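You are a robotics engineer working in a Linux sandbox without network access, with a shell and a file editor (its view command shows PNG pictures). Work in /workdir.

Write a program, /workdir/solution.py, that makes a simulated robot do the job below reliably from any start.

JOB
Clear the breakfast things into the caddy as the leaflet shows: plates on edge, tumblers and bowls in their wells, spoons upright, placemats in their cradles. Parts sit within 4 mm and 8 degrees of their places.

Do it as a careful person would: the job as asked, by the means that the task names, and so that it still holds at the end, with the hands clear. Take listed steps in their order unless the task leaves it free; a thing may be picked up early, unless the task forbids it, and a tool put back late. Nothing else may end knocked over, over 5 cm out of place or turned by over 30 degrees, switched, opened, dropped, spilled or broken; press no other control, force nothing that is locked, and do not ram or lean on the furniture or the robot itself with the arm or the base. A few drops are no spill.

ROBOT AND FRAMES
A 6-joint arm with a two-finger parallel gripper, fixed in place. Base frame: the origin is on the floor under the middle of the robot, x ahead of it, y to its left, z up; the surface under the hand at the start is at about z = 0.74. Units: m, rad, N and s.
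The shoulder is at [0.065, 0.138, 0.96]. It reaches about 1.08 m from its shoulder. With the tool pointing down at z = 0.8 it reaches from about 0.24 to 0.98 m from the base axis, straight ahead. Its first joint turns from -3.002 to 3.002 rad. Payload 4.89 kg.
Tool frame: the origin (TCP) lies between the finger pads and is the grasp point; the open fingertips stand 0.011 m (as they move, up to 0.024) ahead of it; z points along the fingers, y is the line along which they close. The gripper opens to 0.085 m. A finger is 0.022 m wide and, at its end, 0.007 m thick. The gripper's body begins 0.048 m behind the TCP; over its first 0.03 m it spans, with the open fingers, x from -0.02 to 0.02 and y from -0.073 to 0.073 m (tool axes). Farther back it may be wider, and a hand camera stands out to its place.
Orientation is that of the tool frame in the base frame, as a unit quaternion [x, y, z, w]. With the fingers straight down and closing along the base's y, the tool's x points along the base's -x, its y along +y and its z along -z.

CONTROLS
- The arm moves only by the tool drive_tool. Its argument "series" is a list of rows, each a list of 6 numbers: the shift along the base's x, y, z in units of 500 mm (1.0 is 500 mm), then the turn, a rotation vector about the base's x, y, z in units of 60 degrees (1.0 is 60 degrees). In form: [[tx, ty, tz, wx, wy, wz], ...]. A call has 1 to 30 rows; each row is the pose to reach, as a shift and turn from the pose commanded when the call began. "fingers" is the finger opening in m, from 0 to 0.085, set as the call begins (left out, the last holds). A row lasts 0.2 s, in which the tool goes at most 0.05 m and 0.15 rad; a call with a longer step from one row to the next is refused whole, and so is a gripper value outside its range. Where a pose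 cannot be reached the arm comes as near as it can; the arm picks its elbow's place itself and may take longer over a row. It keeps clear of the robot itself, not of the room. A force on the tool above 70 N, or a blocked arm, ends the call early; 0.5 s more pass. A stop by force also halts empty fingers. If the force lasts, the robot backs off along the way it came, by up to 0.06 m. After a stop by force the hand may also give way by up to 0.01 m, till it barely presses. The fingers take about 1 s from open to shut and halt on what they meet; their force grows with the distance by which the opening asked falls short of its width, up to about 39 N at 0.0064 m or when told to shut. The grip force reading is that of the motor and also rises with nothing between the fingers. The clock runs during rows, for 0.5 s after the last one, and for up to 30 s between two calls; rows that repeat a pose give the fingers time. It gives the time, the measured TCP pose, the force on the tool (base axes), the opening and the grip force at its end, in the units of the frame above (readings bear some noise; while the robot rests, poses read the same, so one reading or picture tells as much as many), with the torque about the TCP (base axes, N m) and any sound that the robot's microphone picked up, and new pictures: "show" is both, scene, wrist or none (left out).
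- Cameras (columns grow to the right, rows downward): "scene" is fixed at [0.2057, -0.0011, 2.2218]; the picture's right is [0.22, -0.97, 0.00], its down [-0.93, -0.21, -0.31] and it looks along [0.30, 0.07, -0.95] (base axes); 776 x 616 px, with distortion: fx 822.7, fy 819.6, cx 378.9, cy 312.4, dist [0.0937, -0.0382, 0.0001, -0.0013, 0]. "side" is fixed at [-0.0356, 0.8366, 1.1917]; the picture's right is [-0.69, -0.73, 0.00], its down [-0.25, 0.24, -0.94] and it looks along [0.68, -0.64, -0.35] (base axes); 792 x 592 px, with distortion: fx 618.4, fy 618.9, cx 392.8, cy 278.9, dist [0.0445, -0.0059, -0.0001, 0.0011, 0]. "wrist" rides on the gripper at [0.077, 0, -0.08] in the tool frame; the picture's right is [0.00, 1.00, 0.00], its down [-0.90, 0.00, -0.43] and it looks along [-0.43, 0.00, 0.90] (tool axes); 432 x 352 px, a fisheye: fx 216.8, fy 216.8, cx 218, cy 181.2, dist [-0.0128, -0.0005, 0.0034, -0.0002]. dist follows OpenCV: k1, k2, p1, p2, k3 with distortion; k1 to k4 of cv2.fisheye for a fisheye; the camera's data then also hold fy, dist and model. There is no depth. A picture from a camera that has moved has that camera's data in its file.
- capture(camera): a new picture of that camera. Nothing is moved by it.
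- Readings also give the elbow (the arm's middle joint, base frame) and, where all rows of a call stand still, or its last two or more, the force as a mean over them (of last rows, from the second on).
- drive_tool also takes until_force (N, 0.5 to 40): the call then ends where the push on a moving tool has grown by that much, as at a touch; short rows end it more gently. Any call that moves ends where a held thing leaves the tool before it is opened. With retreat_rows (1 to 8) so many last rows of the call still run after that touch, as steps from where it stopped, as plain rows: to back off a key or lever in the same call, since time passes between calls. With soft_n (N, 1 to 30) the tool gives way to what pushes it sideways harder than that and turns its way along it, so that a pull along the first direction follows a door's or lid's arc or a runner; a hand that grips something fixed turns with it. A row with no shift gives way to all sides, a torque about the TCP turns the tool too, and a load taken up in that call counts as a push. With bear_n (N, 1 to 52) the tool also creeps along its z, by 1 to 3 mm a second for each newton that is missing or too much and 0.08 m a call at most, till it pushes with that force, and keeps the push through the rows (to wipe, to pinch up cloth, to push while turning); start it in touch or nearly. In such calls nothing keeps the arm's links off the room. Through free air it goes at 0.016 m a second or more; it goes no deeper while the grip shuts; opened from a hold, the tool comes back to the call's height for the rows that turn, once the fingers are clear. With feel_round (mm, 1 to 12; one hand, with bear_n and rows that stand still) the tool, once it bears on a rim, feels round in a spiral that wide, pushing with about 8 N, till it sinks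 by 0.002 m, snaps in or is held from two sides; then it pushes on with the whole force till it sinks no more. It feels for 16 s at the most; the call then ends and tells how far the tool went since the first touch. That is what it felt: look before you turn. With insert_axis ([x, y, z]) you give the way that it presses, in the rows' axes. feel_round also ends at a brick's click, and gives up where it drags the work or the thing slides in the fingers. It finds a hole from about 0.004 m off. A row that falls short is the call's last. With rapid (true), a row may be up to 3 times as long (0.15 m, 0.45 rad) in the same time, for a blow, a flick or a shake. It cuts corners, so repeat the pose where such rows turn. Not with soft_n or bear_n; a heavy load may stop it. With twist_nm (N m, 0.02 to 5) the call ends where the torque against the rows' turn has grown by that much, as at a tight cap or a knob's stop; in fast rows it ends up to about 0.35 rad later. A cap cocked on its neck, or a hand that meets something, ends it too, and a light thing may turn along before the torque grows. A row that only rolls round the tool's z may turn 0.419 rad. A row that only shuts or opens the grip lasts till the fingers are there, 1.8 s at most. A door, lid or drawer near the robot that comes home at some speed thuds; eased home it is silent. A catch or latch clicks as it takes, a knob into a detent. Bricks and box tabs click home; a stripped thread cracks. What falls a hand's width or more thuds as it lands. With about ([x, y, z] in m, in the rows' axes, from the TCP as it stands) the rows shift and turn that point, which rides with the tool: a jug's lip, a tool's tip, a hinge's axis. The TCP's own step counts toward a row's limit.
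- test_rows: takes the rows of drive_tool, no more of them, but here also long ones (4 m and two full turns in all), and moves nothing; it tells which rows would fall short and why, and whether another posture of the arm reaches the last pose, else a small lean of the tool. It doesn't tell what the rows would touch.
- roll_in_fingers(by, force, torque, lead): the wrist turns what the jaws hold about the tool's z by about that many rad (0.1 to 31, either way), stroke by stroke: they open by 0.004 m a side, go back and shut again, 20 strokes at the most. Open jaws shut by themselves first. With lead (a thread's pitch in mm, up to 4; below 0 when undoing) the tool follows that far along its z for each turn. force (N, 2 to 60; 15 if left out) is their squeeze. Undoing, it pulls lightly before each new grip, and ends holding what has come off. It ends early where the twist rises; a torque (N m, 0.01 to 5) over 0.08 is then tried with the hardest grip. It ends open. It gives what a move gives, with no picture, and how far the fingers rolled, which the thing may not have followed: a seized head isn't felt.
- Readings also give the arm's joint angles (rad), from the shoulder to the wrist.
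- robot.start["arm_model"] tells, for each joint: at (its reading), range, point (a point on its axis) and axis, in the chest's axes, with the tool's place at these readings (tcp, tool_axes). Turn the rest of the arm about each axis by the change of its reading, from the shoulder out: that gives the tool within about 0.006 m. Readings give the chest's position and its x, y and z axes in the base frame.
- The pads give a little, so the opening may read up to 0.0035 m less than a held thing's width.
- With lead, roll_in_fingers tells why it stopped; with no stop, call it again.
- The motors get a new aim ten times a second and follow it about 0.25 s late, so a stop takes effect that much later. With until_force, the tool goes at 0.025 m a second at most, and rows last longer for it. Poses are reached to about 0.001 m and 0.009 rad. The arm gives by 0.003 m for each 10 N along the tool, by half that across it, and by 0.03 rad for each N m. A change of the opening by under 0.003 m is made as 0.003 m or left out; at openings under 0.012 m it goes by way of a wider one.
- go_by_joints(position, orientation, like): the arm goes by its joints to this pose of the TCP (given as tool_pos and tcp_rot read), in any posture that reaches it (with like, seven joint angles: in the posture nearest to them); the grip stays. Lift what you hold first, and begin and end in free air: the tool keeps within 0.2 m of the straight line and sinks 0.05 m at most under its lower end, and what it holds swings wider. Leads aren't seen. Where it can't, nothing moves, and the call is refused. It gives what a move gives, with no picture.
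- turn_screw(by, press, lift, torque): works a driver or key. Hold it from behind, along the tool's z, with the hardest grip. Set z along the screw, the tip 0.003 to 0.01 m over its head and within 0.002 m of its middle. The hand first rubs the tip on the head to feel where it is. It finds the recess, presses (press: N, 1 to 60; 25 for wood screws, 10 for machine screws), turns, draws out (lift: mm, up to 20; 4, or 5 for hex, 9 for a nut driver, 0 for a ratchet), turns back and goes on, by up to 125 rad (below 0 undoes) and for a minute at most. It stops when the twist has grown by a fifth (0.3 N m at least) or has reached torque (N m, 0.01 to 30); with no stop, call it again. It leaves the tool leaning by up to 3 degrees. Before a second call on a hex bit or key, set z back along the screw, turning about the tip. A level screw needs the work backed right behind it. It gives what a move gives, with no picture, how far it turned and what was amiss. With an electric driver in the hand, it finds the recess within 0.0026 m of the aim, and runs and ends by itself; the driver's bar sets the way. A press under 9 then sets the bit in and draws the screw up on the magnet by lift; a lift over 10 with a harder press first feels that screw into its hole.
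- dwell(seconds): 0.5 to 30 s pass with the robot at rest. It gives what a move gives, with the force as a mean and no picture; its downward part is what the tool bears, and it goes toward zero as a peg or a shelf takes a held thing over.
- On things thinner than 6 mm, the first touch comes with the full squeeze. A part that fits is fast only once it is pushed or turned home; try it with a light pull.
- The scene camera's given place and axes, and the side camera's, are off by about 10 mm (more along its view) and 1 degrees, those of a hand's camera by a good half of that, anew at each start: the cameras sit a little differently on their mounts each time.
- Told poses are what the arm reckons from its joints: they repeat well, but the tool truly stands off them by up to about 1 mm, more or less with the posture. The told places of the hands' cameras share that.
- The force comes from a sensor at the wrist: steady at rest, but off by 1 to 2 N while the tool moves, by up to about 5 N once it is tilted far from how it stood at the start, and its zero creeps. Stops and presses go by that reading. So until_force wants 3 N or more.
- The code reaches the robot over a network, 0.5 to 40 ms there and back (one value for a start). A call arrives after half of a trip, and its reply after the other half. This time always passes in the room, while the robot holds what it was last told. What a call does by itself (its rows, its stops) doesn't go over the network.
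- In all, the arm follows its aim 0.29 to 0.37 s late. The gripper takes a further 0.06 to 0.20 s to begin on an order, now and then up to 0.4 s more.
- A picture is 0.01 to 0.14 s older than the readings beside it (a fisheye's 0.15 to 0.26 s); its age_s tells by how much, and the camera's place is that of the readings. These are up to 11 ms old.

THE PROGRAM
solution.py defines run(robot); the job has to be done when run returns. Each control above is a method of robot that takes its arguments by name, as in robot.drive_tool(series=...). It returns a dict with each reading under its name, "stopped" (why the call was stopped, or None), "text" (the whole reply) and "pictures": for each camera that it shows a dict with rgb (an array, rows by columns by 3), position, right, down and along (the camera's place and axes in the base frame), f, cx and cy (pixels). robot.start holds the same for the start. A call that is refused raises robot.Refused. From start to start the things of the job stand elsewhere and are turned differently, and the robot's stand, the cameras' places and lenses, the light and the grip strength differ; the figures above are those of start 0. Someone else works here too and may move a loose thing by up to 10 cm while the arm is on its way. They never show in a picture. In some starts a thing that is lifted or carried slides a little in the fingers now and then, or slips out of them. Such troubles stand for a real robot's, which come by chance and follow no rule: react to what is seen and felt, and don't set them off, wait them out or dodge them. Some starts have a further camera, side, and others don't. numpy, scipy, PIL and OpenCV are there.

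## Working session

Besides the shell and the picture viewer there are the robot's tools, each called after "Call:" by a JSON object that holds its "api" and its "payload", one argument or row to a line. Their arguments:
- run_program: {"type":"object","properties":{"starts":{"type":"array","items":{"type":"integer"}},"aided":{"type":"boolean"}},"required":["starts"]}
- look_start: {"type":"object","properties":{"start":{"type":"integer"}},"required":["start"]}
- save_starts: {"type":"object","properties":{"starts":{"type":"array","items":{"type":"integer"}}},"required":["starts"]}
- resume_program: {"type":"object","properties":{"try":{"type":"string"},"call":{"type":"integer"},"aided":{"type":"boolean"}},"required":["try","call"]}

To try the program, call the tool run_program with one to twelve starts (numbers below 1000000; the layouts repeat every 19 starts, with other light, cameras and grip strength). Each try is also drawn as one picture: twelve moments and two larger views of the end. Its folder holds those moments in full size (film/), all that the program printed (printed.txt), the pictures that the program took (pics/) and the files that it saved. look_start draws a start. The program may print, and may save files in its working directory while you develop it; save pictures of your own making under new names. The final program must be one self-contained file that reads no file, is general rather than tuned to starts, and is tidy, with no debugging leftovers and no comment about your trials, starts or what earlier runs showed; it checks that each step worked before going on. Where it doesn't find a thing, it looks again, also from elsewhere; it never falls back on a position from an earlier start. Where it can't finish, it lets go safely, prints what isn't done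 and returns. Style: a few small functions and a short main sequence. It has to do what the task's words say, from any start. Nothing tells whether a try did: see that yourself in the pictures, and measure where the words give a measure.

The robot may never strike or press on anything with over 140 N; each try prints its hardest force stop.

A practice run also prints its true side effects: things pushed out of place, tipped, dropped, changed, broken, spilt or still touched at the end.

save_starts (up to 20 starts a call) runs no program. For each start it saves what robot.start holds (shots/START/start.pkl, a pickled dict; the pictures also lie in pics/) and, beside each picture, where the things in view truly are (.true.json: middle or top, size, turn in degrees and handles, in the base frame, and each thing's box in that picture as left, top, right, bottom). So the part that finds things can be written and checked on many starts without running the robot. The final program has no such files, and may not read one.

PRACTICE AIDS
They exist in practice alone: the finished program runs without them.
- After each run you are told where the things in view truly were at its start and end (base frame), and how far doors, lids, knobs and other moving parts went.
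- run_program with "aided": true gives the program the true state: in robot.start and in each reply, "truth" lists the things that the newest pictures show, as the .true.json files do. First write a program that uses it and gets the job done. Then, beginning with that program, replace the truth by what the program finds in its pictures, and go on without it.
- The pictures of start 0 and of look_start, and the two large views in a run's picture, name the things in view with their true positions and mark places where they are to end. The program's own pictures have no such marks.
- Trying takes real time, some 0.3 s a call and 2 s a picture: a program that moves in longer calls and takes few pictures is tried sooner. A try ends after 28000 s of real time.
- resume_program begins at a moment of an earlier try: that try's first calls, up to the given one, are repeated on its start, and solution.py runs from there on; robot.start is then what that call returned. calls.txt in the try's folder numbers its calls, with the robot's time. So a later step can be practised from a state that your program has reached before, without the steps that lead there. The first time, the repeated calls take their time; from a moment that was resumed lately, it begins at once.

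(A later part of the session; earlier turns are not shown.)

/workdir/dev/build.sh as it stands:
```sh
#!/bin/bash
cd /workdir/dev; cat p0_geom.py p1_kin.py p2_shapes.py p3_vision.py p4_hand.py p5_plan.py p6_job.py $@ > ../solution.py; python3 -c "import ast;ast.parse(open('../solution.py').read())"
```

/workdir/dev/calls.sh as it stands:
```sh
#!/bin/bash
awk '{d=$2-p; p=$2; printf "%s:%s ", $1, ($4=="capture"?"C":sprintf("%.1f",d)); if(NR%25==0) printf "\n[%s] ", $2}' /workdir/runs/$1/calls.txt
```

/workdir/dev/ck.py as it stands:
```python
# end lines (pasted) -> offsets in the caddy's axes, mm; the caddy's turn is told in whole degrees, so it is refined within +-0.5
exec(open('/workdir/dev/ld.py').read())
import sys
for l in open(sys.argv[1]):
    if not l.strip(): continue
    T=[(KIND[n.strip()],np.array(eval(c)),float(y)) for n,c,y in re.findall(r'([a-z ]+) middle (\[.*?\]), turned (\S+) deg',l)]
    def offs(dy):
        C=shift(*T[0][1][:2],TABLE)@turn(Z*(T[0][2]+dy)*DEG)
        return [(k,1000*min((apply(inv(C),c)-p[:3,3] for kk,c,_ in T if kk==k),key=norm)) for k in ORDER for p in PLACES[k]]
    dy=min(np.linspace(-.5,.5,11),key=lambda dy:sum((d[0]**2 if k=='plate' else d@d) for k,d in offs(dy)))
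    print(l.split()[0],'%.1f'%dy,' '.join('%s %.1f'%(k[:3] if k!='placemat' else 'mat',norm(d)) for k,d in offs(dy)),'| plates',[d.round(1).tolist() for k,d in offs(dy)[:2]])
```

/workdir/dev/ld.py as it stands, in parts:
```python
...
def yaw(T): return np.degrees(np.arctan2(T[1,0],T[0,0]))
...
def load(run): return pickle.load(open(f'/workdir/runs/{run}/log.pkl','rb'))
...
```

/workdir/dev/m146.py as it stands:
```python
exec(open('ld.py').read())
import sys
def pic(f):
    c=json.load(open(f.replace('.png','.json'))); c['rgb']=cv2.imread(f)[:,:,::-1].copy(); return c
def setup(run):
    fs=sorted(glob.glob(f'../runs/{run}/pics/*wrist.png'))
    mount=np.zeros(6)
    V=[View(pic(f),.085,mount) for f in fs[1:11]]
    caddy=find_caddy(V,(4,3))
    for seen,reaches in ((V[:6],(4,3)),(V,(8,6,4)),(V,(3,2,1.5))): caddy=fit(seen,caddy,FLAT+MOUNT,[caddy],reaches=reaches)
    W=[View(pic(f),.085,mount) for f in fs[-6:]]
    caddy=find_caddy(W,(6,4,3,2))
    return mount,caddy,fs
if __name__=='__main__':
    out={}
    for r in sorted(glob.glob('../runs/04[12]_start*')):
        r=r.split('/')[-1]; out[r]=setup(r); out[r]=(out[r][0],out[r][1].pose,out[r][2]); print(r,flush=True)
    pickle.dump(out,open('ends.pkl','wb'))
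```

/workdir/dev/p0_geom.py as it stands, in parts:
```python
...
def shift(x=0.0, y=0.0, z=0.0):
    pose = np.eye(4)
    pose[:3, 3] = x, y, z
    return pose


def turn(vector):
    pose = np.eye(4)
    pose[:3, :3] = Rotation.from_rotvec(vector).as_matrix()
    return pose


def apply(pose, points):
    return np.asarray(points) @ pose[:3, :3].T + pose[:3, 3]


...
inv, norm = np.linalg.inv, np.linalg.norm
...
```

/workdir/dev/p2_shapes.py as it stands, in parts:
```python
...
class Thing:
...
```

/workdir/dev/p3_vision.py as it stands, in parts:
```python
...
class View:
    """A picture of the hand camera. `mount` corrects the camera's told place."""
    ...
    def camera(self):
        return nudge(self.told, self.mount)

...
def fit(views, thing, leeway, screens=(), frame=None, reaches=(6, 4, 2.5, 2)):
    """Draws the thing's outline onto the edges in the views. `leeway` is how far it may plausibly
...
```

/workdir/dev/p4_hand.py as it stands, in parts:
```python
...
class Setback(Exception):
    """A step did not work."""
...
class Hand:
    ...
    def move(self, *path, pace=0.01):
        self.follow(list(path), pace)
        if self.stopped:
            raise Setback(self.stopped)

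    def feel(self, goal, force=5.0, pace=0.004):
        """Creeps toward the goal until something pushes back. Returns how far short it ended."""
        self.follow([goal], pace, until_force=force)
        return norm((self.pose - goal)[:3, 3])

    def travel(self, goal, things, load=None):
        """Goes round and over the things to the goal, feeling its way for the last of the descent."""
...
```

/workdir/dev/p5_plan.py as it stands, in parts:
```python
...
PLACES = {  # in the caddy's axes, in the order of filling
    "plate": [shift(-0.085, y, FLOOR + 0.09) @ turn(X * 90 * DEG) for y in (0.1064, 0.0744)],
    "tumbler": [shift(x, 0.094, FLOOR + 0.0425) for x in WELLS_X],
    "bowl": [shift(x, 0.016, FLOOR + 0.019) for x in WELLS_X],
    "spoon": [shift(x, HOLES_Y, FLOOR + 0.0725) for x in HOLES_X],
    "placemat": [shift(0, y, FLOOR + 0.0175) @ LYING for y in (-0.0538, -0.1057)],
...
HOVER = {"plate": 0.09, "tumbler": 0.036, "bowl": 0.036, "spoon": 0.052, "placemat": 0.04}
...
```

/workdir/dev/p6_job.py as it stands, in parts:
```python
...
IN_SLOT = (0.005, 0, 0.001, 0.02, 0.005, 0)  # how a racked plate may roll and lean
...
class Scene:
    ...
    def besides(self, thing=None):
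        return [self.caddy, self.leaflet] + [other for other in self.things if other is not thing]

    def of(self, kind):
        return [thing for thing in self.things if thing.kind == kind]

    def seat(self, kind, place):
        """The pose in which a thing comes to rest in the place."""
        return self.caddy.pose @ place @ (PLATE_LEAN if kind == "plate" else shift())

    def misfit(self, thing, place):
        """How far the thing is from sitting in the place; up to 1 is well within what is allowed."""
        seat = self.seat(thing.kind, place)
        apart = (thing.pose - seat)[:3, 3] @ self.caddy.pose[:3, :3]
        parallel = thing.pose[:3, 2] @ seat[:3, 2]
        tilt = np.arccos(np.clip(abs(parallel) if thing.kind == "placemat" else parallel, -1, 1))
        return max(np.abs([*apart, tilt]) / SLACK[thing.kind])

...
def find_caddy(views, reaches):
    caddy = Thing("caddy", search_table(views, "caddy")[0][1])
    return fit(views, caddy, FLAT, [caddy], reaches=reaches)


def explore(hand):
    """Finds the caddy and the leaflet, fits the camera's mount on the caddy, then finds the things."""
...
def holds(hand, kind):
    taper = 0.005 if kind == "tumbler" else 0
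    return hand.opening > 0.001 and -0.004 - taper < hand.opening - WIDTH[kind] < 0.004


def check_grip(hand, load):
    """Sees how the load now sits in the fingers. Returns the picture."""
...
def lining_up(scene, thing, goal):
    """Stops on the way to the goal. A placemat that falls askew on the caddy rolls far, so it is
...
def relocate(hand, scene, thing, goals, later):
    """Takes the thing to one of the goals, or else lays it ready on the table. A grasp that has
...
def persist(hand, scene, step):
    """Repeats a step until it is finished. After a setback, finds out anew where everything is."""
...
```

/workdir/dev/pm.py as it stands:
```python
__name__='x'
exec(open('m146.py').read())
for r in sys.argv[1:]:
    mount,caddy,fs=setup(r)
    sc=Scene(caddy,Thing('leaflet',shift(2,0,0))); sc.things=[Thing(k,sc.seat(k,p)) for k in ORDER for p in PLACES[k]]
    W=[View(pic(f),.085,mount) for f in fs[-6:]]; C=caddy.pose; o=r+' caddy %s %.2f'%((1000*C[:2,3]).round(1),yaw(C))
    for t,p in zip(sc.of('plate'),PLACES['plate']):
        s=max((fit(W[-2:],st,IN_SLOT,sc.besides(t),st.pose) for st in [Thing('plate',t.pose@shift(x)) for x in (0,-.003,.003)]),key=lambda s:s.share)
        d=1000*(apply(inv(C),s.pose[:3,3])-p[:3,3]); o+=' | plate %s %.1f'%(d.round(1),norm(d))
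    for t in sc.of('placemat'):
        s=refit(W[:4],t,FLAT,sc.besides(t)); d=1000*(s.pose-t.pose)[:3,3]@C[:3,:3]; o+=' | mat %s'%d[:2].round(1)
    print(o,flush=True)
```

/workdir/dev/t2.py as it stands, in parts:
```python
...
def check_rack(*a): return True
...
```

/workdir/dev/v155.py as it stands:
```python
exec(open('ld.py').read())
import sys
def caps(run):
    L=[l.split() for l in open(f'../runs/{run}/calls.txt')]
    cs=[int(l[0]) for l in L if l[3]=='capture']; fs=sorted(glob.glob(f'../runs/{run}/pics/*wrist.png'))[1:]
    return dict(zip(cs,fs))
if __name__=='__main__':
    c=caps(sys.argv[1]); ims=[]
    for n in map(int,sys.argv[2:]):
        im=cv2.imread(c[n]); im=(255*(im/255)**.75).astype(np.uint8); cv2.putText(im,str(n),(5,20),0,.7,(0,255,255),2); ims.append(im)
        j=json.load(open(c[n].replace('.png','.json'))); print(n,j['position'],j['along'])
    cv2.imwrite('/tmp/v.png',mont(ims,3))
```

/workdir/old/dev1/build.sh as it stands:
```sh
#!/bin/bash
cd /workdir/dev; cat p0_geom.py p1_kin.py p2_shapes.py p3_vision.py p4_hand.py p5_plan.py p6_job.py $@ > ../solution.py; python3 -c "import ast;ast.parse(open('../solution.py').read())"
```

```bash
cd /workdir/dev; cat > e050.txt <<'E'
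177 : clearing caddy middle [0.7, -0.016, 0.784], turned -89.0 degrees; breakfast plate middle [0.809, 0.07, 0.841], turned -82.0 degrees; steel curry bowl middle [0.717, -0.152, 0.771], turned -103.0 degrees; steel tumbler middle [0.795, -0.072, 0.794], turned -26.0 degrees; breakfast spoon middle [0.706, 0.108, 0.824], turned 9.0 degrees; rolled placemat middle [0.594, -0.018, 0.769], turned -89.0 degrees; breakfast plate middle [0.777, 0.071, 0.841], turned -87.0 degrees; steel curry bowl middle [0.716, -0.075, 0.771], turned 66.0 degrees; steel tumbler middle [0.796, -0.151, 0.794], turned -103.0 degrees; breakfast spoon middle [0.706, 0.03, 0.824], turned 6.0 degrees; rolled placemat middle [0.647, -0.016, 0.769], turned 91.0 degrees
159 : clearing caddy middle [0.575, 0.179, 0.784], turned -93.0 degrees; breakfast plate middle [0.689, 0.258, 0.841], turned -93.0 degrees; steel curry bowl middle [0.588, 0.119, 0.771], turned 2.0 degrees; steel tumbler middle [0.666, 0.114, 0.794], turned -168.0 degrees; breakfast spoon middle [0.59, 0.302, 0.824], turned 7.0 degrees; rolled placemat middle [0.471, 0.187, 0.769], turned 87.0 degrees; breakfast plate middle [0.657, 0.259, 0.841], turned 82.0 degrees; steel curry bowl middle [0.583, 0.041, 0.771], turned -90.0 degrees; steel tumbler middle [0.659, 0.038, 0.794], turned -94.0 degrees; breakfast spoon middle [0.585, 0.222, 0.824], turned 0.0 degrees; rolled placemat middle [0.522, 0.182, 0.769], turned 87.0 degrees
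160 : clearing caddy middle [0.559, -0.029, 0.784], turned 15.0 degrees; breakfast plate middle [0.456, 0.024, 0.841], turned -161.0 degrees; steel curry bowl middle [0.687, 0.021, 0.771], turned -81.0 degrees; steel tumbler middle [0.667, 0.095, 0.794], turned 162.0 degrees; breakfast spoon middle [0.513, -0.032, 0.824], turned 112.0 degrees; rolled placemat middle [0.57, -0.082, 0.769], turned 15.0 degrees; breakfast plate middle [0.445, 0.054, 0.841], turned 16.0 degrees; steel curry bowl middle [0.61, 0.001, 0.771], turned -89.0 degrees; steel tumbler middle [0.591, 0.076, 0.794], turned 147.0 degrees; breakfast spoon middle [0.436, -0.055, 0.824], turned 107.0 degrees; rolled placemat middle [0.587, -0.132, 0.769], turned 15.0 degrees
161 : clearing caddy middle [0.52, -0.022, 0.784], turned -87.0 degrees; breakfast plate middle [0.626, 0.068, 0.841], turned -88.0 degrees; steel curry bowl middle [0.539, -0.077, 0.771], turned -137.0 degrees; steel tumbler middle [0.617, -0.075, 0.794], turned -30.0 degrees; breakfast spoon middle [0.522, 0.102, 0.824], turned 11.0 degrees; rolled placemat middle [0.414, -0.026, 0.769], turned -87.0 degrees; breakfast plate middle [0.593, 0.067, 0.841], turned 94.0 degrees; steel curry bowl middle [0.542, -0.158, 0.771], turned -85.0 degrees; steel tumbler middle [0.62, -0.154, 0.794], turned -6.0 degrees; breakfast spoon middle [0.525, 0.022, 0.824], turned 11.0 degrees; rolled placemat middle [0.467, -0.024, 0.769], turned 93.0 degrees
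162 : clearing caddy middle [0.641, 0.075, 0.784], turned -88.0 degrees; breakfast plate middle [0.748, 0.163, 0.841], turned -89.0 degrees; steel curry bowl middle [0.659, 0.018, 0.771], turned 88.0 degrees; steel tumbler middle [0.737, 0.019, 0.794], turned 131.0 degrees; breakfast spoon middle [0.644, 0.199, 0.824], turned 13.0 degrees; rolled placemat middle [0.535, 0.071, 0.769], turned -88.0 degrees; breakfast plate middle [0.715, 0.164, 0.841], turned -84.0 degrees; steel curry bowl middle [0.662, -0.062, 0.771], turned -69.0 degrees; steel tumbler middle [0.741, -0.058, 0.794], turned -103.0 degrees; breakfast spoon middle [0.646, 0.12, 0.825], turned 74.0 degrees; rolled placemat middle [0.588, 0.074, 0.769], turned 93.0 degrees
163 : clearing caddy middle [0.492, 0.082, 0.784], turned 88.0 degrees; breakfast plate middle [0.412, 0.0, 0.841], turned -90.0 degrees; steel curry bowl middle [0.48, 0.218, 0.771], turned -129.0 degrees; steel tumbler middle [0.403, 0.219, 0.794], turned -93.0 degrees; breakfast spoon middle [0.484, 0.038, 0.824], turned -2.0 degrees; rolled placemat middle [0.546, 0.08, 0.769], turned -92.0 degrees; breakfast plate middle [0.38, -0.001, 0.841], turned -84.0 degrees; steel curry bowl middle [0.478, 0.139, 0.771], turned -95.0 degrees; steel tumbler middle [0.399, 0.142, 0.794], turned -93.0 degrees; breakfast spoon middle [0.48, -0.042, 0.824], turned -173.0 degrees; rolled placemat middle [0.598, 0.078, 0.769], turned 88.0 degrees
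E
python3 ck.py e050.txt; python3 pm.py 050_start177 050_start159 050_start160 050_start161 050_start162 050_start163; for r in ../runs/050_*; do echo $r; cat $r/printed.txt; done; ./calls.sh 050_start160
```

```text
177 -0.3 pla 3.7 pla 3.9 tum 0.6 tum 0.5 bow 1.8 bow 0.7 spo 0.8 spo 1.6 mat 1.1 mat 0.8 | plates [[0.3, 3.6, -0.8], [-1.1, 3.7, -0.8]]
159 -0.5 pla 2.8 pla 2.7 tum 2.0 tum 1.7 bow 1.7 bow 1.1 spo 0.9 spo 1.0 mat 0.8 mat 2.2 | plates [[-0.8, 2.6, -0.8], [0.1, 2.6, -0.8]]
160 -0.1 pla 5.0 pla 3.5 tum 0.9 tum 2.0 bow 0.6 bow 0.7 spo 1.2 spo 2.0 mat 3.0 mat 1.2 | plates [[-3.8, 3.1, -0.8], [-0.9, 3.3, -0.8]]
161 -0.4 pla 3.7 pla 2.7 tum 0.6 tum 0.3 bow 1.8 bow 0.6 spo 0.9 spo 0.8 mat 0.9 mat 0.9 | plates [[-0.1, 3.6, -0.8], [-0.6, 2.6, -0.8]]
162 0.0 pla 3.8 pla 3.1 tum 1.8 tum 1.3 bow 0.2 bow 1.4 spo 0.8 spo 0.9 mat 1.2 mat 0.6 | plates [[0.8, 3.6, -0.8], [-1.4, 2.7, -0.8]]
163 0.3 pla 3.4 pla 3.3 tum 0.8 tum 2.2 bow 1.0 bow 0.7 spo 1.3 spo 0.6 mat 0.6 mat 1.0 | plates [[-1.3, 3.1, -0.8], [0.7, 3.1, -0.8]]
050_start177 caddy [699.3 -16.2] -89.53 | plate [-0.1  2.8  0. ] 2.8 | plate [-1.3  3.4 -0. ] 3.6 | mat [-0.9  0.4] | mat [ 0.5 -0. ]
050_start159 caddy [574.6 179.6] -93.40 | plate [-0.6  3.8 -0. ] 3.9 | plate [ 0.4  3.2 -0. ] 3.2 | mat [0.2 1.1] | mat [-1.3  0.8]
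050_start160 caddy [559.  -29.1] 14.49 | plate [-5.1  3.1 -0. ] 5.9 | plate [-1.6  2.7  0. ] 3.1 | mat [-2.4 -0. ] | mat [ 1.  -0.8]
050_start161 caddy [520.4 -21.7] -87.54 | plate [ 0.   3.9 -0. ] 3.9 | plate [-1.1  2.8  0. ] 3.0 | mat [-0.1  1.2] | mat [-0.9 -0.1]
050_start162 caddy [641.1  74.7] -88.02 | plate [ 0.4  3.4 -0. ] 3.4 | plate [-1.3  3.3 -0. ] 3.5 | mat [-0.4  0.6] | mat [-0.1 -0.1]
050_start163 caddy [492.9  82.5] 88.23 | plate [-1.9  3.   0. ] 3.5 | plate [-0.3  2.4  0. ] 2.5 | mat [0.3 0.5] | mat [-0.3 -0.3]
../runs/050_start159
../runs/050_start160
Not done: a plate is not in its place
../runs/050_start161
../runs/050_start162
../runs/050_start163
../runs/050_start177
1:2.1 2:C 3:3.1 4:C 5:3.1 6:C 7:2.7 8:C 9:3.7 10:C 11:3.7 12:C 13:9.1 14:C 15:3.3 16:C 17:3.5 18:C 19:4.1 20:C 21:3.1 22:C 23:1.1 24:C 25:26.4 
[69.5] 26:5.3 27:2.7 28:1.4 29:C 30:1.0 31:4.5 32:2.0 33:1.2 34:C 35:7.9 36:2.8 37:C 38:1.0 39:6.7 40:6.6 41:2.4 42:1.8 43:1.7 44:C 45:4.3 46:2.4 47:C 48:1.2 49:C 50:1.6 
[128.3] 51:C 52:1.1 53:C 54:3.1 55:3.9 56:2.6 57:1.4 58:C 59:1.2 60:4.5 61:1.8 62:1.2 63:C 64:7.8 65:2.6 66:C 67:1.2 68:6.6 69:6.6 70:2.3 71:1.8 72:1.7 73:C 74:4.3 75:2.5 
[186.8] 76:C 77:1.1 78:C 79:3.2 80:4.3 81:1.4 82:C 83:1.0 84:4.5 85:2.0 86:1.0 87:C 88:1.3 89:1.8 90:1.6 91:1.7 92:C 93:4.3 94:2.5 95:C 96:1.1 97:C 98:3.1 99:6.7 100:2.8 
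[232.4] 101:1.4 102:C 103:1.3 104:4.4 105:2.0 106:1.2 107:C 108:7.8 109:2.6 110:1.5 111:C 112:1.1 113:6.5 114:2.2 115:2.0 116:C 117:2.1 118:6.8 119:1.0 120:1.8 121:C 122:1.1 123:4.5 124:2.0 125:1.2 
[287.2] 126:C 127:4.2 128:1.3 129:C 130:1.1 131:6.3 132:1.8 133:2.1 134:C 135:2.3 136:4.3 137:2.0 138:1.9 139:C 140:1.2 141:4.5 142:1.8 143:1.2 144:C 145:5.4 146:C 147:1.1 148:6.5 149:1.6 150:2.1 
[340.1] 151:C 152:2.1 153:2.7 154:1.8 155:1.5 156:C 157:1.3 158:4.4 159:1.8 160:1.3 161:C 162:7.0 163:3.9 164:C 165:1.1 166:6.4 167:2.1 168:2.0 169:C 170:2.3 171:3.5 172:3.4 173:1.4 174:C 175:1.2 
[391.5] 176:4.4 177:1.9 178:1.2 179:C 180:8.0 181:5.2 182:C 183:1.1 184:6.7 185:2.5 186:1.6 187:2.1 188:C 189:1.5 190:4.1 191:1.2 192:1.8 193:3.5 194:2.0 195:2.5 196:1.6 197:1.8 198:C 199:4.0 200:C 
[450.4] 201:1.5 202:4.4 203:3.4 204:1.4 205:C 206:1.2 207:4.5 208:2.0 209:1.2 210:C 211:8.0 212:3.3 213:C 214:1.1 215:6.7 216:2.6 217:1.8 218:2.1 219:C 220:1.5 221:4.1 222:1.2 223:1.9 224:3.4 225:2.6 
[510.4] 226:4.0 227:1.9 228:2.0 229:C 230:4.1 231:C 232:1.5 233:6.0 234:2.4 235:2.0 236:C 237:1.2 238:4.5 239:2.0 240:1.2 241:C 242:8.1 243:6.6 244:6.6 245:1.7 246:3.4 247:C 248:1.4 249:6.5 250:1.6 
[579.2] 251:2.0 252:C 253:1.7 254:2.1 255:2.4 256:1.8 257:C 258:1.2 259:4.4 260:2.0 261:1.1 262:C 263:1.1 264:1.6 265:1.6 266:2.0 267:C 268:1.6 269:6.3 270:2.5 271:1.8 272:C 273:1.2 274:4.5 275:2.0 
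[624.4] 276:1.2 277:C 278:6.2 279:1.2 280:C 281:1.1 282:7.2 283:1.8 284:2.1 285:C 286:6.7 287:2.2 288:C 289:3.4 290:C 291:3.5 292:C 293:4.2 294:C 295:3.8 296:C 297:1.1 298:C 299:1.7 300:C 
[671.9] 301:1.1 302:C 303:14.2 304:3.2 305:C 306:3.4 307:C 308:3.5 309:C 310:4.1 311:C 312:3.7 313:C 314:1.2 315:C 316:1.6 317:C 318:1.2 319:C 320:14.2 321:3.2 322:C 323:3.3 324:C 325:3.5 
[733.5] 326:C 327:4.1 328:C 329:3.7 330:C 331:1.1 332:C 333:1.9 334:2.9 
```

View /workdir/runs/050_start160/film.png

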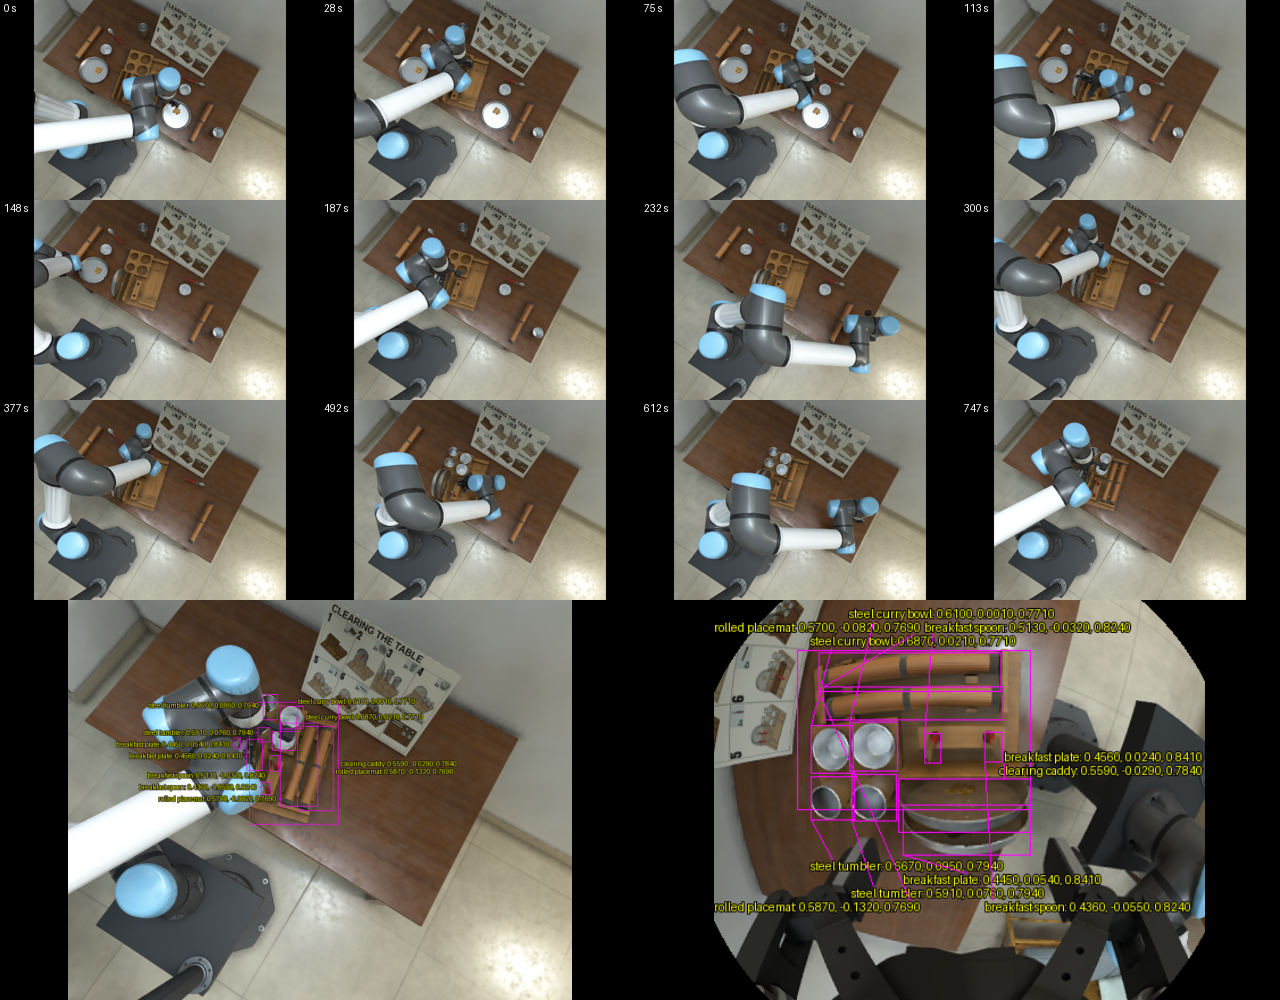

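```bash
cd /workdir/dev; cat > w160.py <<'E'
__name__='x'
exec(open('m146.py').read()); exec(open('v155.py').read())
run='050_start160'
mount,caddy,fs=setup(run); c=caps(run); C=caddy.pose
sc=Scene(caddy,Thing('leaflet',shift(2,0,0)))
for g,n in (([47],1),([47,49],1),([51,53],1),([76,78],2),([296,298],2),([298,300],2),([300,302],2),([315,317],2),([317,319],2),([330,332],2)):
    W=[View(pic(c[k]),.085,mount) for k in g]
    sc.things=[Thing('plate',sc.seat('plate',p)) for p in PLACES['plate'][:n]]
    o=str(g)+' cam '+str((1000*apply(inv(C),W[0].camera[:3,3])).round())
    for t,p in zip(sc.of('plate'),PLACES['plate']):
        s=max((fit(W,st,IN_SLOT,sc.besides(t),st.pose) for st in [Thing('plate',t.pose@shift(x)) for x in (0,-.003,.003,-.006,.006)]),key=lambda s:s.share)
        d=1000*(apply(inv(C),s.pose[:3,3])-p[:3,3]); o+=' | plate %s %.1f share %.2f'%(d.round(1),norm(d),s.share)
    print(o)
V=[View(pic(f),.085,mount) for f in fs[1:11]]
c0=find_caddy(V,(4,3,2,1.5)); print('start caddy',1000*c0.pose[:3,3],yaw(c0.pose),'end',1000*C[:3,3],yaw(C))
for k in sorted(c): print(k,(1000*apply(inv(C),np.array(pic(c[k])['position']))).round().astype(int),end='; ')
E
python3 w160.py
```

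```text
[47] cam [-87. -23. 323.] | plate [-1.8  2.5  0. ] 3.1 share 0.48
[47, 49] cam [-87. -23. 323.] | plate [-1.8  2.3  0. ] 2.9 share 0.49
[51, 53] cam [-87. -21. 324.] | plate [-1.9  2.4  0. ] 3.1 share 0.47
[76, 78] cam [-87. -21. 323.] | plate [-4.9  3.4 -0. ] 6.0 share 0.64 | plate [2.7 2.8 0. ] 3.9 share 0.60
[296, 298] cam [-88. -21. 323.] | plate [-5.3  3.2 -0. ] 6.2 share 0.63 | plate [-1.7  2.7  0. ] 3.2 share 0.63
[298, 300] cam [-88. -52. 323.] | plate [-5.2  3.2 -0. ] 6.1 share 0.63 | plate [-1.7  2.7  0. ] 3.2 share 0.63
[300, 302] cam [-87. -22. 323.] | plate [-5.2  3.3 -0. ] 6.1 share 0.64 | plate [-1.7  2.7  0. ] 3.2 share 0.63
[315, 317] cam [-87. -52. 322.] | plate [-5.2  3.3 -0. ] 6.2 share 0.61 | plate [-1.6  2.6  0. ] 3.1 share 0.61
[317, 319] cam [-87. -22. 324.] | plate [-5.2  3.3 -0. ] 6.2 share 0.62 | plate [-1.6  2.9  0. ] 3.3 share 0.62
[330, 332] cam [-87. -22. 323.] | plate [-5.1  3.1 -0. ] 5.9 share 0.62 | plate [-1.6  2.7  0. ] 3.1 share 0.62
start caddy [558.54 -29.22 740.  ] 14.557905986656122 end [559.03 -29.14 740.  ] 14.48835903928325
2 [-247 -207  439]; 4 [-118   92  439]; 6 [-132  416  439]; 8 [167 444 438]; 10 [206  30 439]; 12 [   3 -360  439]; 14 [ 87   7 282]; 16 [  5  97 283]; 18 [-174   56  235]; 20 [-20 -91 282]; 22 [-85 -26 317]; 24 [-86 -57 315]; 29 [ -96 -118  168]; 34 [-112 -136  114]; 37 [-162   11  314]; 44 [-163  -17  235]; 47 [-86 -27 316]; 49 [-86 -56 315]; 51 [-85 -26 317]; 53 [-86 -58 316]; 58 [-146  435  167]; 63 [-137  414  114]; 66 [-160  -23  313]; 73 [-158  -52  233]; 76 [-85 -26 317]; 78 [-86 -57 316]; 82 [-158  -74  259]; 87 [-159   -9  232]; 92 [-163  -47  234]; 95 [-85 -27 316]; 97 [-85 -57 315]; 102 [-124 -500  223]; 107 [-124 -501  166]; 111 [131 115 202]; 116 [130 114 210]; 121 [257  54 224]; 126 [258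  53 165]; 129 [ 70  53 203]; 134 [ 69  54 212]; 139 [  -5 -208  189]; 144 [  -5 -207  131]; 146 [ 37  90 169]; 151 [ 37  89 179]; 156 [ 67 336 190]; 161 [ 68 338 131]; 164 [ 80  70 169]; 169 [ 81  70 176]; 174 [  87 -370  191]; 179 [  91 -326  148]; 182 [-218  -86  131]; 188 [-244 -110  108]; 198 [-125   84  279]; 200 [-202    8  279]; 205 [271 306 191]; 210 [246 269 147]; 213 [ -44 -124  132]; 219 [ -45 -158  109]; 229 [-45  83 280]; 231 [-122    7  279]; 236 [201 406 179]; 241 [203 406 119]; 247 [ 57 -53 160]; 252 [ 61 -54 162]; 257 [124 -55 130]; 262 [ 89 -55  74]; 267 [112 -54 109]; 272 [-213 -418  179]; 277 [-213 -417  121]; 280 [ -58 -107  160]; 285 [ -57 -107  167]; 288 [114   5 338]; 290 [ 15 115 338]; 292 [-205   65  280]; 294 [ -15 -114  339]; 296 [-86 -25 316]; 298 [-87 -57 316]; 300 [-85 -26 317]; 302 [-85 -57 316]; 305 [115   5 338]; 307 [ 14 115 339]; 309 [-204   65  281]; 311 [ -15 -115  339]; 313 [-86 -27 316]; 315 [-85 -57 316]; 317 [-86 -26 317]; 319 [-84 -57 315]; 322 [115   6 339]; 324 [ 14 115 338]; 326 [-204   65  280]; 328 [ -16 -113  338]; 330 [-85 -27 316]; 332 [-85 -57 316]; 
```

```bash
cd /workdir/dev; cat > rackstat.py <<'E'
__name__='x'
exec(open('m146.py').read()); exec(open('v155.py').read())
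def series(run):
    mount,caddy,fs=setup(run); c=caps(run); C=caddy.pose
    sc=Scene(caddy,Thing('leaflet',shift(2,0,0))); ks=sorted(c); P={k:pic(c[k]) for k in ks}
    at={k:apply(inv(C),np.array(P[k]['position'])) for k in ks}
    pairs=[(a,b) for a,b in zip(ks,ks[1:]) if norm(at[a]-(-.086,-.026,.317))<.012 and norm(at[b]-(-.086,-.057,.317))<.012 and a>26]
    o=run+' yaw %d'%yaw(C); last=None
    for g in pairs:
        W=[View(P[k],.085,mount) for k in g]
        sc.things=[]; r=[]
        for p in PLACES['plate'][::-1]:
            seat=sc.seat('plate',p)
            s=max((fit(W,st,IN_SLOT,sc.besides(),st.pose) for st in [Thing('plate',seat@shift(x)) for x in (0,-.006,.006)]),key=lambda s:s.share)
            if s.share>.25: sc.things.append(s); d=1000*(apply(inv(C),s.pose[:3,3])-p[:3,3]); r.insert(0,(d[0],d[1]))
            else: r.insert(0,None)
        txt=' '.join('--' if d is None else '%.1f,%.1f'%d for d in r)
        v=np.array([(99,99) if d is None else d for d in r])
        if last is None or np.abs(v-last).max()>.45: o+=' | %d: '%g[0]+txt
        last=v
    print(o,flush=True)
for r in sys.argv[1:]: series(r.split('/')[-1])
E
nproc; R=$(ls -d ../runs/041_* ../runs/042_* ../runs/047_* ../runs/048_* ../runs/050_*); echo $R | OMP_NUM_THREADS=1 timeout 570 xargs -n 4 -P 2 python3 rackstat.py
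```

```text
2
047_start150 yaw -169 | 47: 0.4,0.7 -- | 76: 0.1,2.7 0.8,2.3 | 162: -0.1,2.7 0.3,3.0 | 348: 0.3,2.7 0.8,2.7
048_start153 yaw -89 | 46: 0.6,2.9 -- | 75: 0.4,3.6 -2.2,3.1 | 94: 0.2,3.5 0.2,2.2 | 308: 0.1,3.6 0.0,2.9
047_start151 yaw -93 | 47: 0.7,3.7 -- | 76: 0.4,3.7 1.1,3.9
048_start154 yaw -88 | 46: -3.1,2.6 -- | 87: 0.1,2.1 -- | 143: -0.4,1.6 -- | 168: 0.0,1.9 0.3,2.5 | 371: 0.1,2.9 0.4,3.2
047_start165 yaw -90 | 65: -0.3,3.0 -- | 94: -0.3,3.4 0.1,3.3 | 328: -0.1,3.6 0.3,3.3
048_start155 yaw -90 | 64: -- -- | 88: 1.9,3.3 -- | 117: 1.7,3.6 2.1,3.2 | 136: 1.8,3.7 -0.2,3.4
048_start152 yaw 175 | 48: -0.4,2.1 -- | 76: -0.3,3.6 -1.7,2.6
048_start156 yaw -89 | 65: 3.0,3.3 -- | 84: 3.4,3.2 -- | 107: 0.9,3.1 -- | 136: 0.8,3.2 4.4,3.5 | 159: 0.8,3.4 4.4,3.5 | 178: 0.8,3.4 -1.3,3.3
048_start158 yaw -89 | 49: -- -- | 96: -0.3,3.1 -- | 125: -0.8,3.2 0.1,3.2 | 415: -1.3,3.2 -0.5,3.4 | 503: -0.9,3.0 -0.0,3.1
050_start162 yaw -88 | 46: 0.7,3.5 -- | 75: 0.6,3.5 -1.2,3.2
050_start159 yaw -93 | 46: -0.8,3.6 -- | 75: -0.7,3.4 1.7,3.2 | 94: -0.8,3.9 0.4,3.2
050_start163 yaw 88 | 59: -1.9,1.7 -- | 90: -1.6,3.0 0.1,2.7 | 296: -2.3,3.0 -0.5,2.9
050_start177 yaw -89 | 46: 1.4,2.9 -- | 65: -0.4,2.8 -- | 94: -0.3,3.0 -1.6,2.7 | 315: -0.1,2.8 -1.3,3.4
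050_start160 yaw 14 | 47: -1.8,2.3 -- | 76: -5.0,3.3 2.7,2.8 | 95: -5.1,3.3 -1.5,2.8
050_start161 yaw -87 | 47: 0.3,3.8 -- | 76: -0.2,3.7 -1.8,2.8 | 95: 0.5,4.0 -0.8,2.9 | 282: 0.0,3.9 -1.1,2.8Traceback (most recent call last):
  File "/workdir/dev/rackstat.py", line 22, in <module>
    for r in sys.argv[1:]: series(r.split('/')[-1])
                           ~~~~~~^^^^^^^^^^^^^^^^^^
  File "/workdir/dev/rackstat.py", line 4, in series
    mount,caddy,fs=setup(run); c=caps(run); C=caddy.pose
                   ~~~~~^^^^^
  File "<string>", line 9, in setup
  File "<string>", line 127, in find_caddy
  File "<string>", line 159, in search_table
  File "<string>", line 62, in search
  File "<string>", line 62, in <genexpr>
  File "<string>", line 56, in <lambda>
  File "<string>", line 46, in slopes
AttributeError: 'float' object has no attribute 'astype'
Traceback (most recent call last):
  File "/workdir/dev/rackstat.py", line 22, in <module>
    for r in sys.argv[1:]: series(r.split('/')[-1])
                           ~~~~~~^^^^^^^^^^^^^^^^^^
  File "/workdir/dev/rackstat.py", line 4, in series
    mount,caddy,fs=setup(run); c=caps(run); C=caddy.pose
                   ~~~~~^^^^^
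  File "<string>", line 9, in setup
  File "<string>", line 127, in find_caddy
  File "<string>", line 159, in search_table
  File "<string>", line 62, in search
  File "<string>", line 62, in <genexpr>
  File "<string>", line 56, in <lambda>
  File "<string>", line 46, in slopes
AttributeError: 'float' object has no attribute 'astype'
Traceback (most recent call last):
  File "/workdir/dev/rackstat.py", line 22, in <module>
    for r in sys.argv[1:]: series(r.split('/')[-1])
                           ~~~~~~^^^^^^^^^^^^^^^^^^
  File "/workdir/dev/rackstat.py", line 4, in series
    mount,caddy,fs=setup(run); c=caps(run); C=caddy.pose
                   ~~~~~^^^^^
  File "<string>", line 9, in setup
  File "<string>", line 127, in find_caddy
  File "<string>", line 159, in search_table
  File "<string>", line 62, in search
  File "<string>", line 62, in <genexpr>
  File "<string>", line 56, in <lambda>
  File "<string>", line 46, in slopes
AttributeError: 'float' object has no attribute 'astype'
Traceback (most recent call last):
  File "/workdir/dev/rackstat.py", line 22, in <module>
    for r in sys.argv[1:]: series(r.split('/')[-1])
                           ~~~~~~^^^^^^^^^^^^^^^^^^
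  File "/workdir/dev/rackstat.py", line 4, in series
    mount,caddy,fs=setup(run); c=caps(run); C=caddy.pose
                   ~~~~~^^^^^
  File "<string>", line 9, in setup
  File "<string>", line 127, in find_caddy
  File "<string>", line 159, in search_table
  File "<string>", line 62, in search
  File "<string>", line 62, in <genexpr>
  File "<string>", line 56, in <lambda>
  File "<string>", line 46, in slopes
AttributeError: 'float' object has no attribute 'astype'
```

```bash
cd /workdir/dev; cat p2_shapes.py | head -170; python3 v155.py 050_start160 53 66 73 76 87 92
```

```text
# ---------------------------------------------------------------- the things' shapes
# A thing's origin is its middle and its z axis is its long or round axis. The caddy's origin is on
# the table, with x to the right and y to the back as in the leaflet's view from above.
# An outline is a table of rows: point, outward normal, tint. The tint weighs the logarithms
# of red, green and blue so that their sum is higher inside the outline than outside.

STEEL, RED, WOOD = np.array([-0.7, 0, 1.0]), np.array([1.0, -1, 0]), np.array([0, 1.3, -0.3])
CANE, PAPER = np.array([1.5, 0, -0.5]), np.array([0, 0, 1.0])
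LYING = turn(Y * 90 * DEG)


def line(start, end, normal, tint, step=0.005):
    count = max(2, int(norm(np.subtract(end, start)) / step))
    points = np.linspace(start, end, 2 * count + 1)[1::2]
    return np.hstack([points, np.tile([*normal, *tint], (count, 1))])


def oblong(x0, x1, y0, y1, z, tint, step=0.005):
    corners = [(x0, y0, z), (x1, y0, z), (x1, y1, z), (x0, y1, z), (x0, y0, z)]
    return np.vstack([line(a, b, n, tint, step) for a, b, n in zip(corners, corners[1:], (-Y, X, Y, -X))])


def oval(x, y, z, radii, tint, count=48):
    angles = np.arange(count) * 2 * np.pi / count
    rays, radii = np.c_[np.cos(angles), np.sin(angles), 0 * angles], np.r_[radii * np.ones(2), 1]
    return np.hstack([rays * radii + (x, y, z), unit(rays / radii), np.tile(tint, (count, 1))])


def turned(spin, *parts):
    """The parts of an outline, joined and turned."""
    rows = np.vstack(parts)
    return np.hstack([apply(spin, rows[:, :3]), apply(spin, rows[:, 3:6]), rows[:, 6:]])


def toppled(half, foot, mouth):
    """The outline of a cup on its side, from half its height and its two radii: the two sides,
    the rim, and the upper half of the foot, whose underside only mirrors the table."""
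    sides = [line((0, foot * s, -half), (0, (mouth - 0.0015) * s, half), Y * s, STEEL, 0.004) for s in (-1, 1)]
    base, rim = oval(0, 0, -half, foot, STEEL, 32)[10:23], oval(0, 0, half, mouth, STEEL, 48)
    base[:, 3:6], rim[:, 3:6] = unit(0.2 * base[:, 3:6] - Z), unit(rim[:, 3:6] + Z)
    return np.vstack([*sides, base, rim])


def block(x0, x1, y0, y1, z0, z1, rounding=0.0):
    """A solid: middle, half sizes, and the radius of its corners round z."""
    return [(x0 + x1) / 2, (y0 + y1) / 2, (z0 + z1) / 2, (x1 - x0) / 2, (y1 - y0) / 2, (z1 - z0) / 2, rounding]


def drum(radius, z0, z1):
    return block(-radius, radius, -radius, radius, z0, z1, radius)


WELLS_X, HOLES_X, HOLES_Y = (0.0575, 0.1363), (-0.1245, -0.0445), 0.0071
CADDY_BLOCKS = [(-0.18, 0.18, -0.132, 0.132, 0, 0.01), (0.015, 0.1792, -0.0256, 0.1305, 0, 0.034),
                (-0.15, -0.02, -0.0096, 0.0244, 0, 0.05), (-0.1565, -0.1455, -0.131, -0.028, 0, 0.034),
                (0.1458, 0.1568, -0.131, -0.028, 0, 0.034)]
CADDY_BLOCKS += [(x - 0.0097, x + 0.0097, *ys, 0, 0.03) for x in (-0.1, 0.1003)
                 for ys in ((-0.1312, -0.1256), (-0.0857, -0.0739), (-0.0337, -0.028))]
RACK = (-0.18, 0.01, 0.0545, 0.126, 0, 0.088)

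OUTLINES = {
    "caddy": np.vstack([oblong(*b[:4], b[5], WOOD) for b in CADDY_BLOCKS]
                       + [oval(x, y, 0.034, r, -WOOD) for x in WELLS_X for y, r in ((0.094, 0.0261), (0.016, 0.0342))]
                       + [oval(x, HOLES_Y, 0.05, 0.0074, -WOOD, 16) for x in HOLES_X]),
    "leaflet": np.vstack([line((-0.21, -0.095, 0), (0.21, -0.095, 0), -Y, PAPER, 0.01)]
                         + [line((0.21 * s, 0.6 * z - 0.11, z), (0.21 * s, 0.6 * z - 0.08, z), X * s, PAPER, 0.003)
                            for s in (-1, 1) for z in (0.02, 0.05, 0.085)]),
    "plate": oval(0, 0, 0.0095, 0.09, STEEL, 96),
    "racked": np.vstack([*[np.roll(oval(0, 0, 0.0095, radius, tint, 96), 5, 0)[:59]  # both edges of the rim
                           for radius, tint in ((0.09, STEEL), (0.0875, -STEEL))],
                         [[*row[:3], *-unit(row[3:6] + 2.5 * Z), *STEEL]  # the back edge of the wall
                          for row in oval(0, 0, -0.007, 0.082, STEEL, 96)[8:41]]]),
    "tumbler": oval(0, 0, 0.042, 0.029, STEEL),
    "bowl": oval(0, 0, 0.0185, 0.037, STEEL),
    "spoon": turned(inv(LYING), oblong(-0.0725, 0.0115, -0.006, 0.006, 0, RED, 0.002),
                    oval(0.0515, 0, 0, (0.021, 0.0135), STEEL, 32)),
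    "standing": np.vstack([line((0, 0.006 * s, -0.03), (0, 0.006 * s, 0.01), Y * s, RED, 0.002) for s in (-1, 1)]),
    "placemat": turned(inv(LYING),
                       *[line((-0.125, 0.0175 * s, 0), (0.125, 0.0175 * s, 0), Y * s, CANE) for s in (-1, 1)],
                       *[line((x * s, -0.007, 0.017), (x * s, 0.007, 0.017), X * s * side, CANE, 0.0015)
                         for s in (-1, 1) for x, side in ((0.0055, -1), (0.1266, 1))]),
    "toppled tumbler": toppled(0.042, 0.0218, 0.029),
    "toppled bowl": toppled(0.0185, 0.025, 0.037),
}
CUPS = ("tumbler", "bowl")
SLENDER = ("spoon", "standing", "placemat", "toppled tumbler", "toppled bowl")
SOLIDS = {
    "caddy": [block(*b) for b in CADDY_BLOCKS + [RACK]],
    "leaflet": [block(-0.215, 0.215, 0.6 * z[0] - 0.097, 0.1, *z) for z in pairwise(np.linspace(0, 0.52, 17) ** 2)],
    "plate": [drum(0.09, -0.01, 0.01)],
    "tumbler": [drum(0.029, -0.0425, 0.0425)],
    "bowl": [drum(0.037, -0.019, 0.019)],
    "spoon": [drum(0.006, -0.0725, 0.03), block(-0.004, 0.004, -0.0135, 0.0135, 0.03, 0.0725)],
    "placemat": [drum(0.0175, -0.14, 0.14)],
}
RESTING = {"caddy": shift(), "leaflet": shift(), "plate": shift(z=0.01), "tumbler": shift(z=0.0425),
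           "bowl": shift(z=0.019), "spoon": shift(z=0.006) @ LYING, "placemat": shift(z=0.0175) @ LYING,
           "toppled tumbler": shift(z=0.0265) @ turn(Y * 86.5 * DEG),
           "toppled bowl": shift(z=0.03) @ turn(Y * 73 * DEG)}


class Thing:
    def __init__(self, kind, pose):
        self.kind, self.pose = kind, pose

    @property
    def aspect(self):
        """The name of the outline that it shows."""
        if self.kind == "plate" and self.pose[2, 1] > 0.98 and self.pose[2, 3] < TABLE + 0.12:
            return "racked"
        if self.kind == "spoon" and self.pose[2, 2] > 0.98 and self.pose[2, 3] < TABLE + 0.1:
            return "standing"
        return f"toppled {self.kind}" if self.kind in CUPS and self.pose[2, 2] < 0.6 else self.kind

    @property
    def resting(self):
        """Whether it lies squarely on the table."""
        rest = shift(z=TABLE) @ RESTING.get(self.aspect, shift())
        tilt = np.arccos(0.9999 * self.pose[2, 2]) - np.arccos(rest[2, 2])
        return abs(self.pose[2, 3] - rest[2, 3]) < 0.003 and abs(tilt) < 0.04

    def core(self):
        """Points along its axis, well inside it."""
        length = max(abs(solid[2]) + solid[5] for solid in SOLIDS[self.kind]) - 0.005
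        return apply(self.pose, np.linspace(-length * Z, length * Z, 15))

    def surface(self):
        """Points that span its solids."""
        points = []
        for *middle, x, y, z, rounding in SOLIDS[self.kind]:
            ring = oval(0, 0, 0, x, Z, 4 + int(200 * x)) if rounding else oblong(-x, x, -y, y, 0, Z, 0.015)
            points += [ring[:, :3] + middle + Z * level for level in np.linspace(-z, z, 2 + int(z / 0.015))]
        return apply(self.pose, np.vstack(points))


SPAN = {kind: norm(Thing(kind, shift()).surface(), axis=1).max() for kind in SOLIDS}


def distance(things, points):
    """How far each point is from the nearest of these things (below zero: inside one)."""
    nearest = np.full(points.shape[:-1], np.inf)
    for thing in things:
        local = np.moveaxis(apply(inv(thing.pose), points), -1, 0)
        for *middle, x, y, z, rounding in SOLIDS[thing.kind]:
            a, b, up = (np.abs(p - m) - half for p, m, half in zip(local, middle, (x - rounding, y - rounding, z)))
            nearest = np.minimum(nearest, corner(corner(a, b) - rounding, up))
    return nearest


def corner(a, b):
    """The signed distance from the quarter plane where a and b are both below zero."""
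    return np.sqrt(np.maximum(a, 0) ** 2 + np.maximum(b, 0) ** 2) + np.minimum(np.maximum(a, b), 0)


53 [0.4899, -0.1065, 1.0556] [-0.1065, 0.4193, -0.9016]
66 [0.4093, -0.0911, 1.0532] [0.1951, 0.9194, -0.3414]
73 [0.4187, -0.119, 0.9731] [0.1965, 0.9233, -0.3299]
76 [0.483, -0.0754, 1.0566] [-0.1083, 0.4098, -0.9057]
87 [0.407, -0.0782, 0.9718] [0.2172, 0.8987, -0.3809]
92 [0.4127, -0.1155, 0.9738] [0.206, 0.9188, -0.3366]
```

View /tmp/v.png

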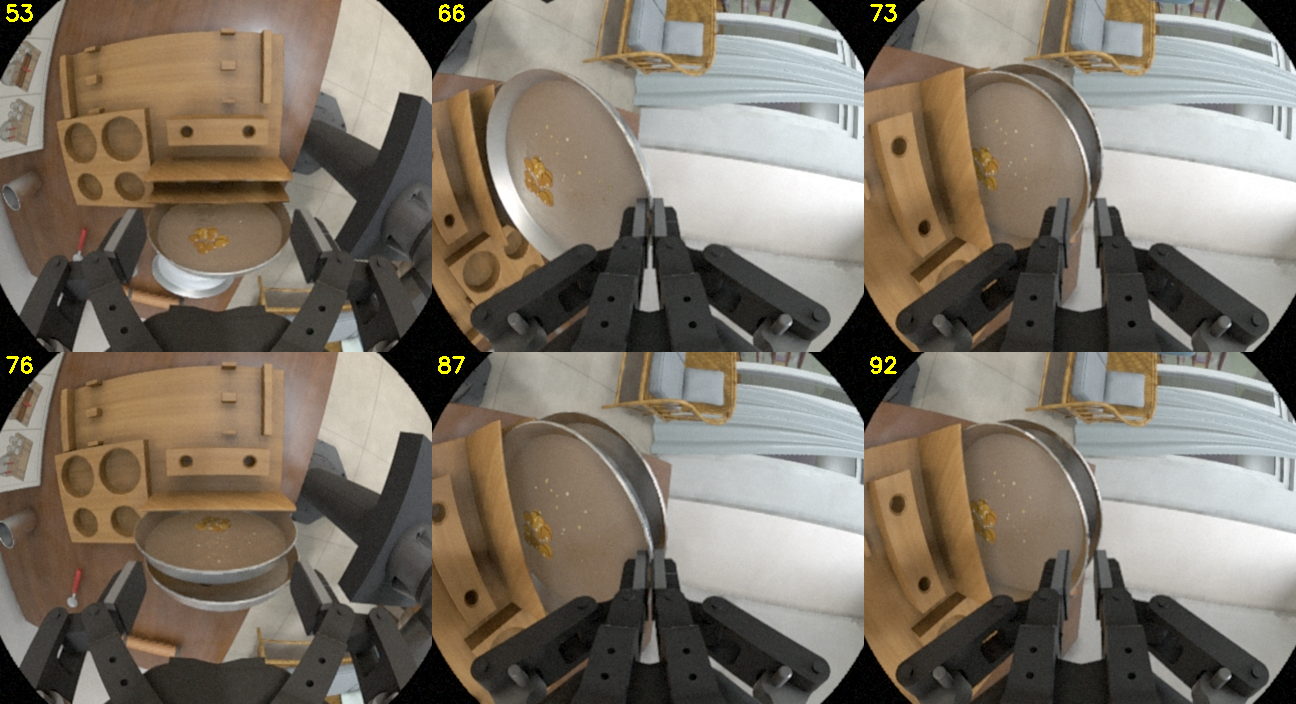

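```bash
cd /workdir/dev; cat > snug.py <<'E'


SNUG = [shift()]
VARIANTS = {"A": (0, 0), "B": (0.0027, 0), "C": (0.0035, 0.008)}


def deliver(hand, scene, thing, load, goal):
    far = norm((thing.pose - goal)[:3, 3]) > 0.012
    hover = shift(z=HOVER[load.kind] if far else 0.004)
    hand.move(shift(z=0.011 if far else 0.004) @ hand.pose, pace=0.006)
    if far:
        check_grip(hand, load)
        for stop in lining_up(scene, thing, goal) + [hover @ goal]:
            hand.travel(stop @ inv(load.pose), scene.besides(), load)
    view = check_grip(hand, load)
    aim = goal @ inv(load.pose)
    hand.move(hover @ aim)
    if goal[2, 2] < 0.5:
        aim = goal @ SNUG[0] @ inv(load.pose)
    short = hand.feel(shift(z=-0.002) @ aim, pace=0.0014)
    r = hand.robot.dwell(seconds=0.5)
    print("   set short %.1f force %s" % (1000 * short, (np.array(r["force"]) @ scene.caddy.pose[:3, :3]).round(1)))
    if short > 0.02 or not holds(hand, load.kind):
        hand.move(hover @ aim)
        raise Setback(f"the {load.kind} did not go in")
    return short


def run(robot):
    hand = Hand(robot)
    scene = explore(hand)
    back, front = PLACES["plate"]
    rng = np.random.default_rng(int(1e7 * abs(hand.mount[0])))

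    def say(tag):
        check_rack(hand, scene)
        C = scene.caddy.pose
        out = []
        for t in scene.of("plate"):
            if t.aspect == "racked":
                p = min(PLACES["plate"], key=lambda p: norm((t.pose - C @ p)[:3, 3]))
                d = 1000 * (apply(inv(C), t.pose[:3, 3]) - p[:3, 3])
                tr = min((1000 * (apply(inv(C), u["centre"]) - p[:3, 3]) for u in robot.truth if "plate" in u["name"]), key=norm)
                out.append("%s x %.1f y %.1f lean %.1f true %.1f %.1f" % ("back" if p is back else "front", d[0], d[1], np.degrees(t.pose[2, 2]), tr[0], tr[1]))
        print("Not", tag, " | ".join(sorted(out)))

    def put(place, name):
        dy, tilt = VARIANTS[name]
        SNUG[0] = shift(z=-dy) @ turn(X * tilt)
        thing = next((t for t in scene.of("plate") if t.resting), None)
        if thing is None:
            return True
        others = scene.besides(thing)
        relocate(hand, scene, thing, [scene.caddy.pose @ place], others)
        return thing.aspect == "racked"

    def take(place):
        thing = next((t for t in scene.of("plate") if scene.misfit(t, place) < 7), None)
        if thing is not None:
            print("Not out", relocate(hand, scene, thing, [], scene.besides(thing)), thing.pose[:3, 3].round(2))
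        return True

    for i, name in enumerate(list(rng.permutation(list(VARIANTS))) * 2):
        persist(hand, scene, lambda _: put(back, name))
        say("%d%s1" % (i, name))
        robot.dwell(seconds=30)
        say("%d%s1w" % (i, name))
        persist(hand, scene, lambda _: put(front, name))
        say("%d%s2" % (i, name))
        persist(hand, scene, lambda _: take(front))
        persist(hand, scene, lambda _: take(back))
E
python3 - <<'E'
exec(open('ld.py').read())
P=PLACES['plate'][0]; S=P@shift(z=-.0035)@turn(X*.008)
print('centre',1000*(S-P)[:3,3],'foot',1000*(apply(S,(0,-.09,.01))-apply(P,(0,-.09,.01))),apply(P,(0,-.09,.01)))
E
sed -i 's/l\[:90\]/l[:150]/' harness.py; ./build.sh snug.py harness.py
```

```text
centre [0.  3.5 0. ] foot [ 0.    4.22 -0.08] [-0.09  0.1   0.01]
```

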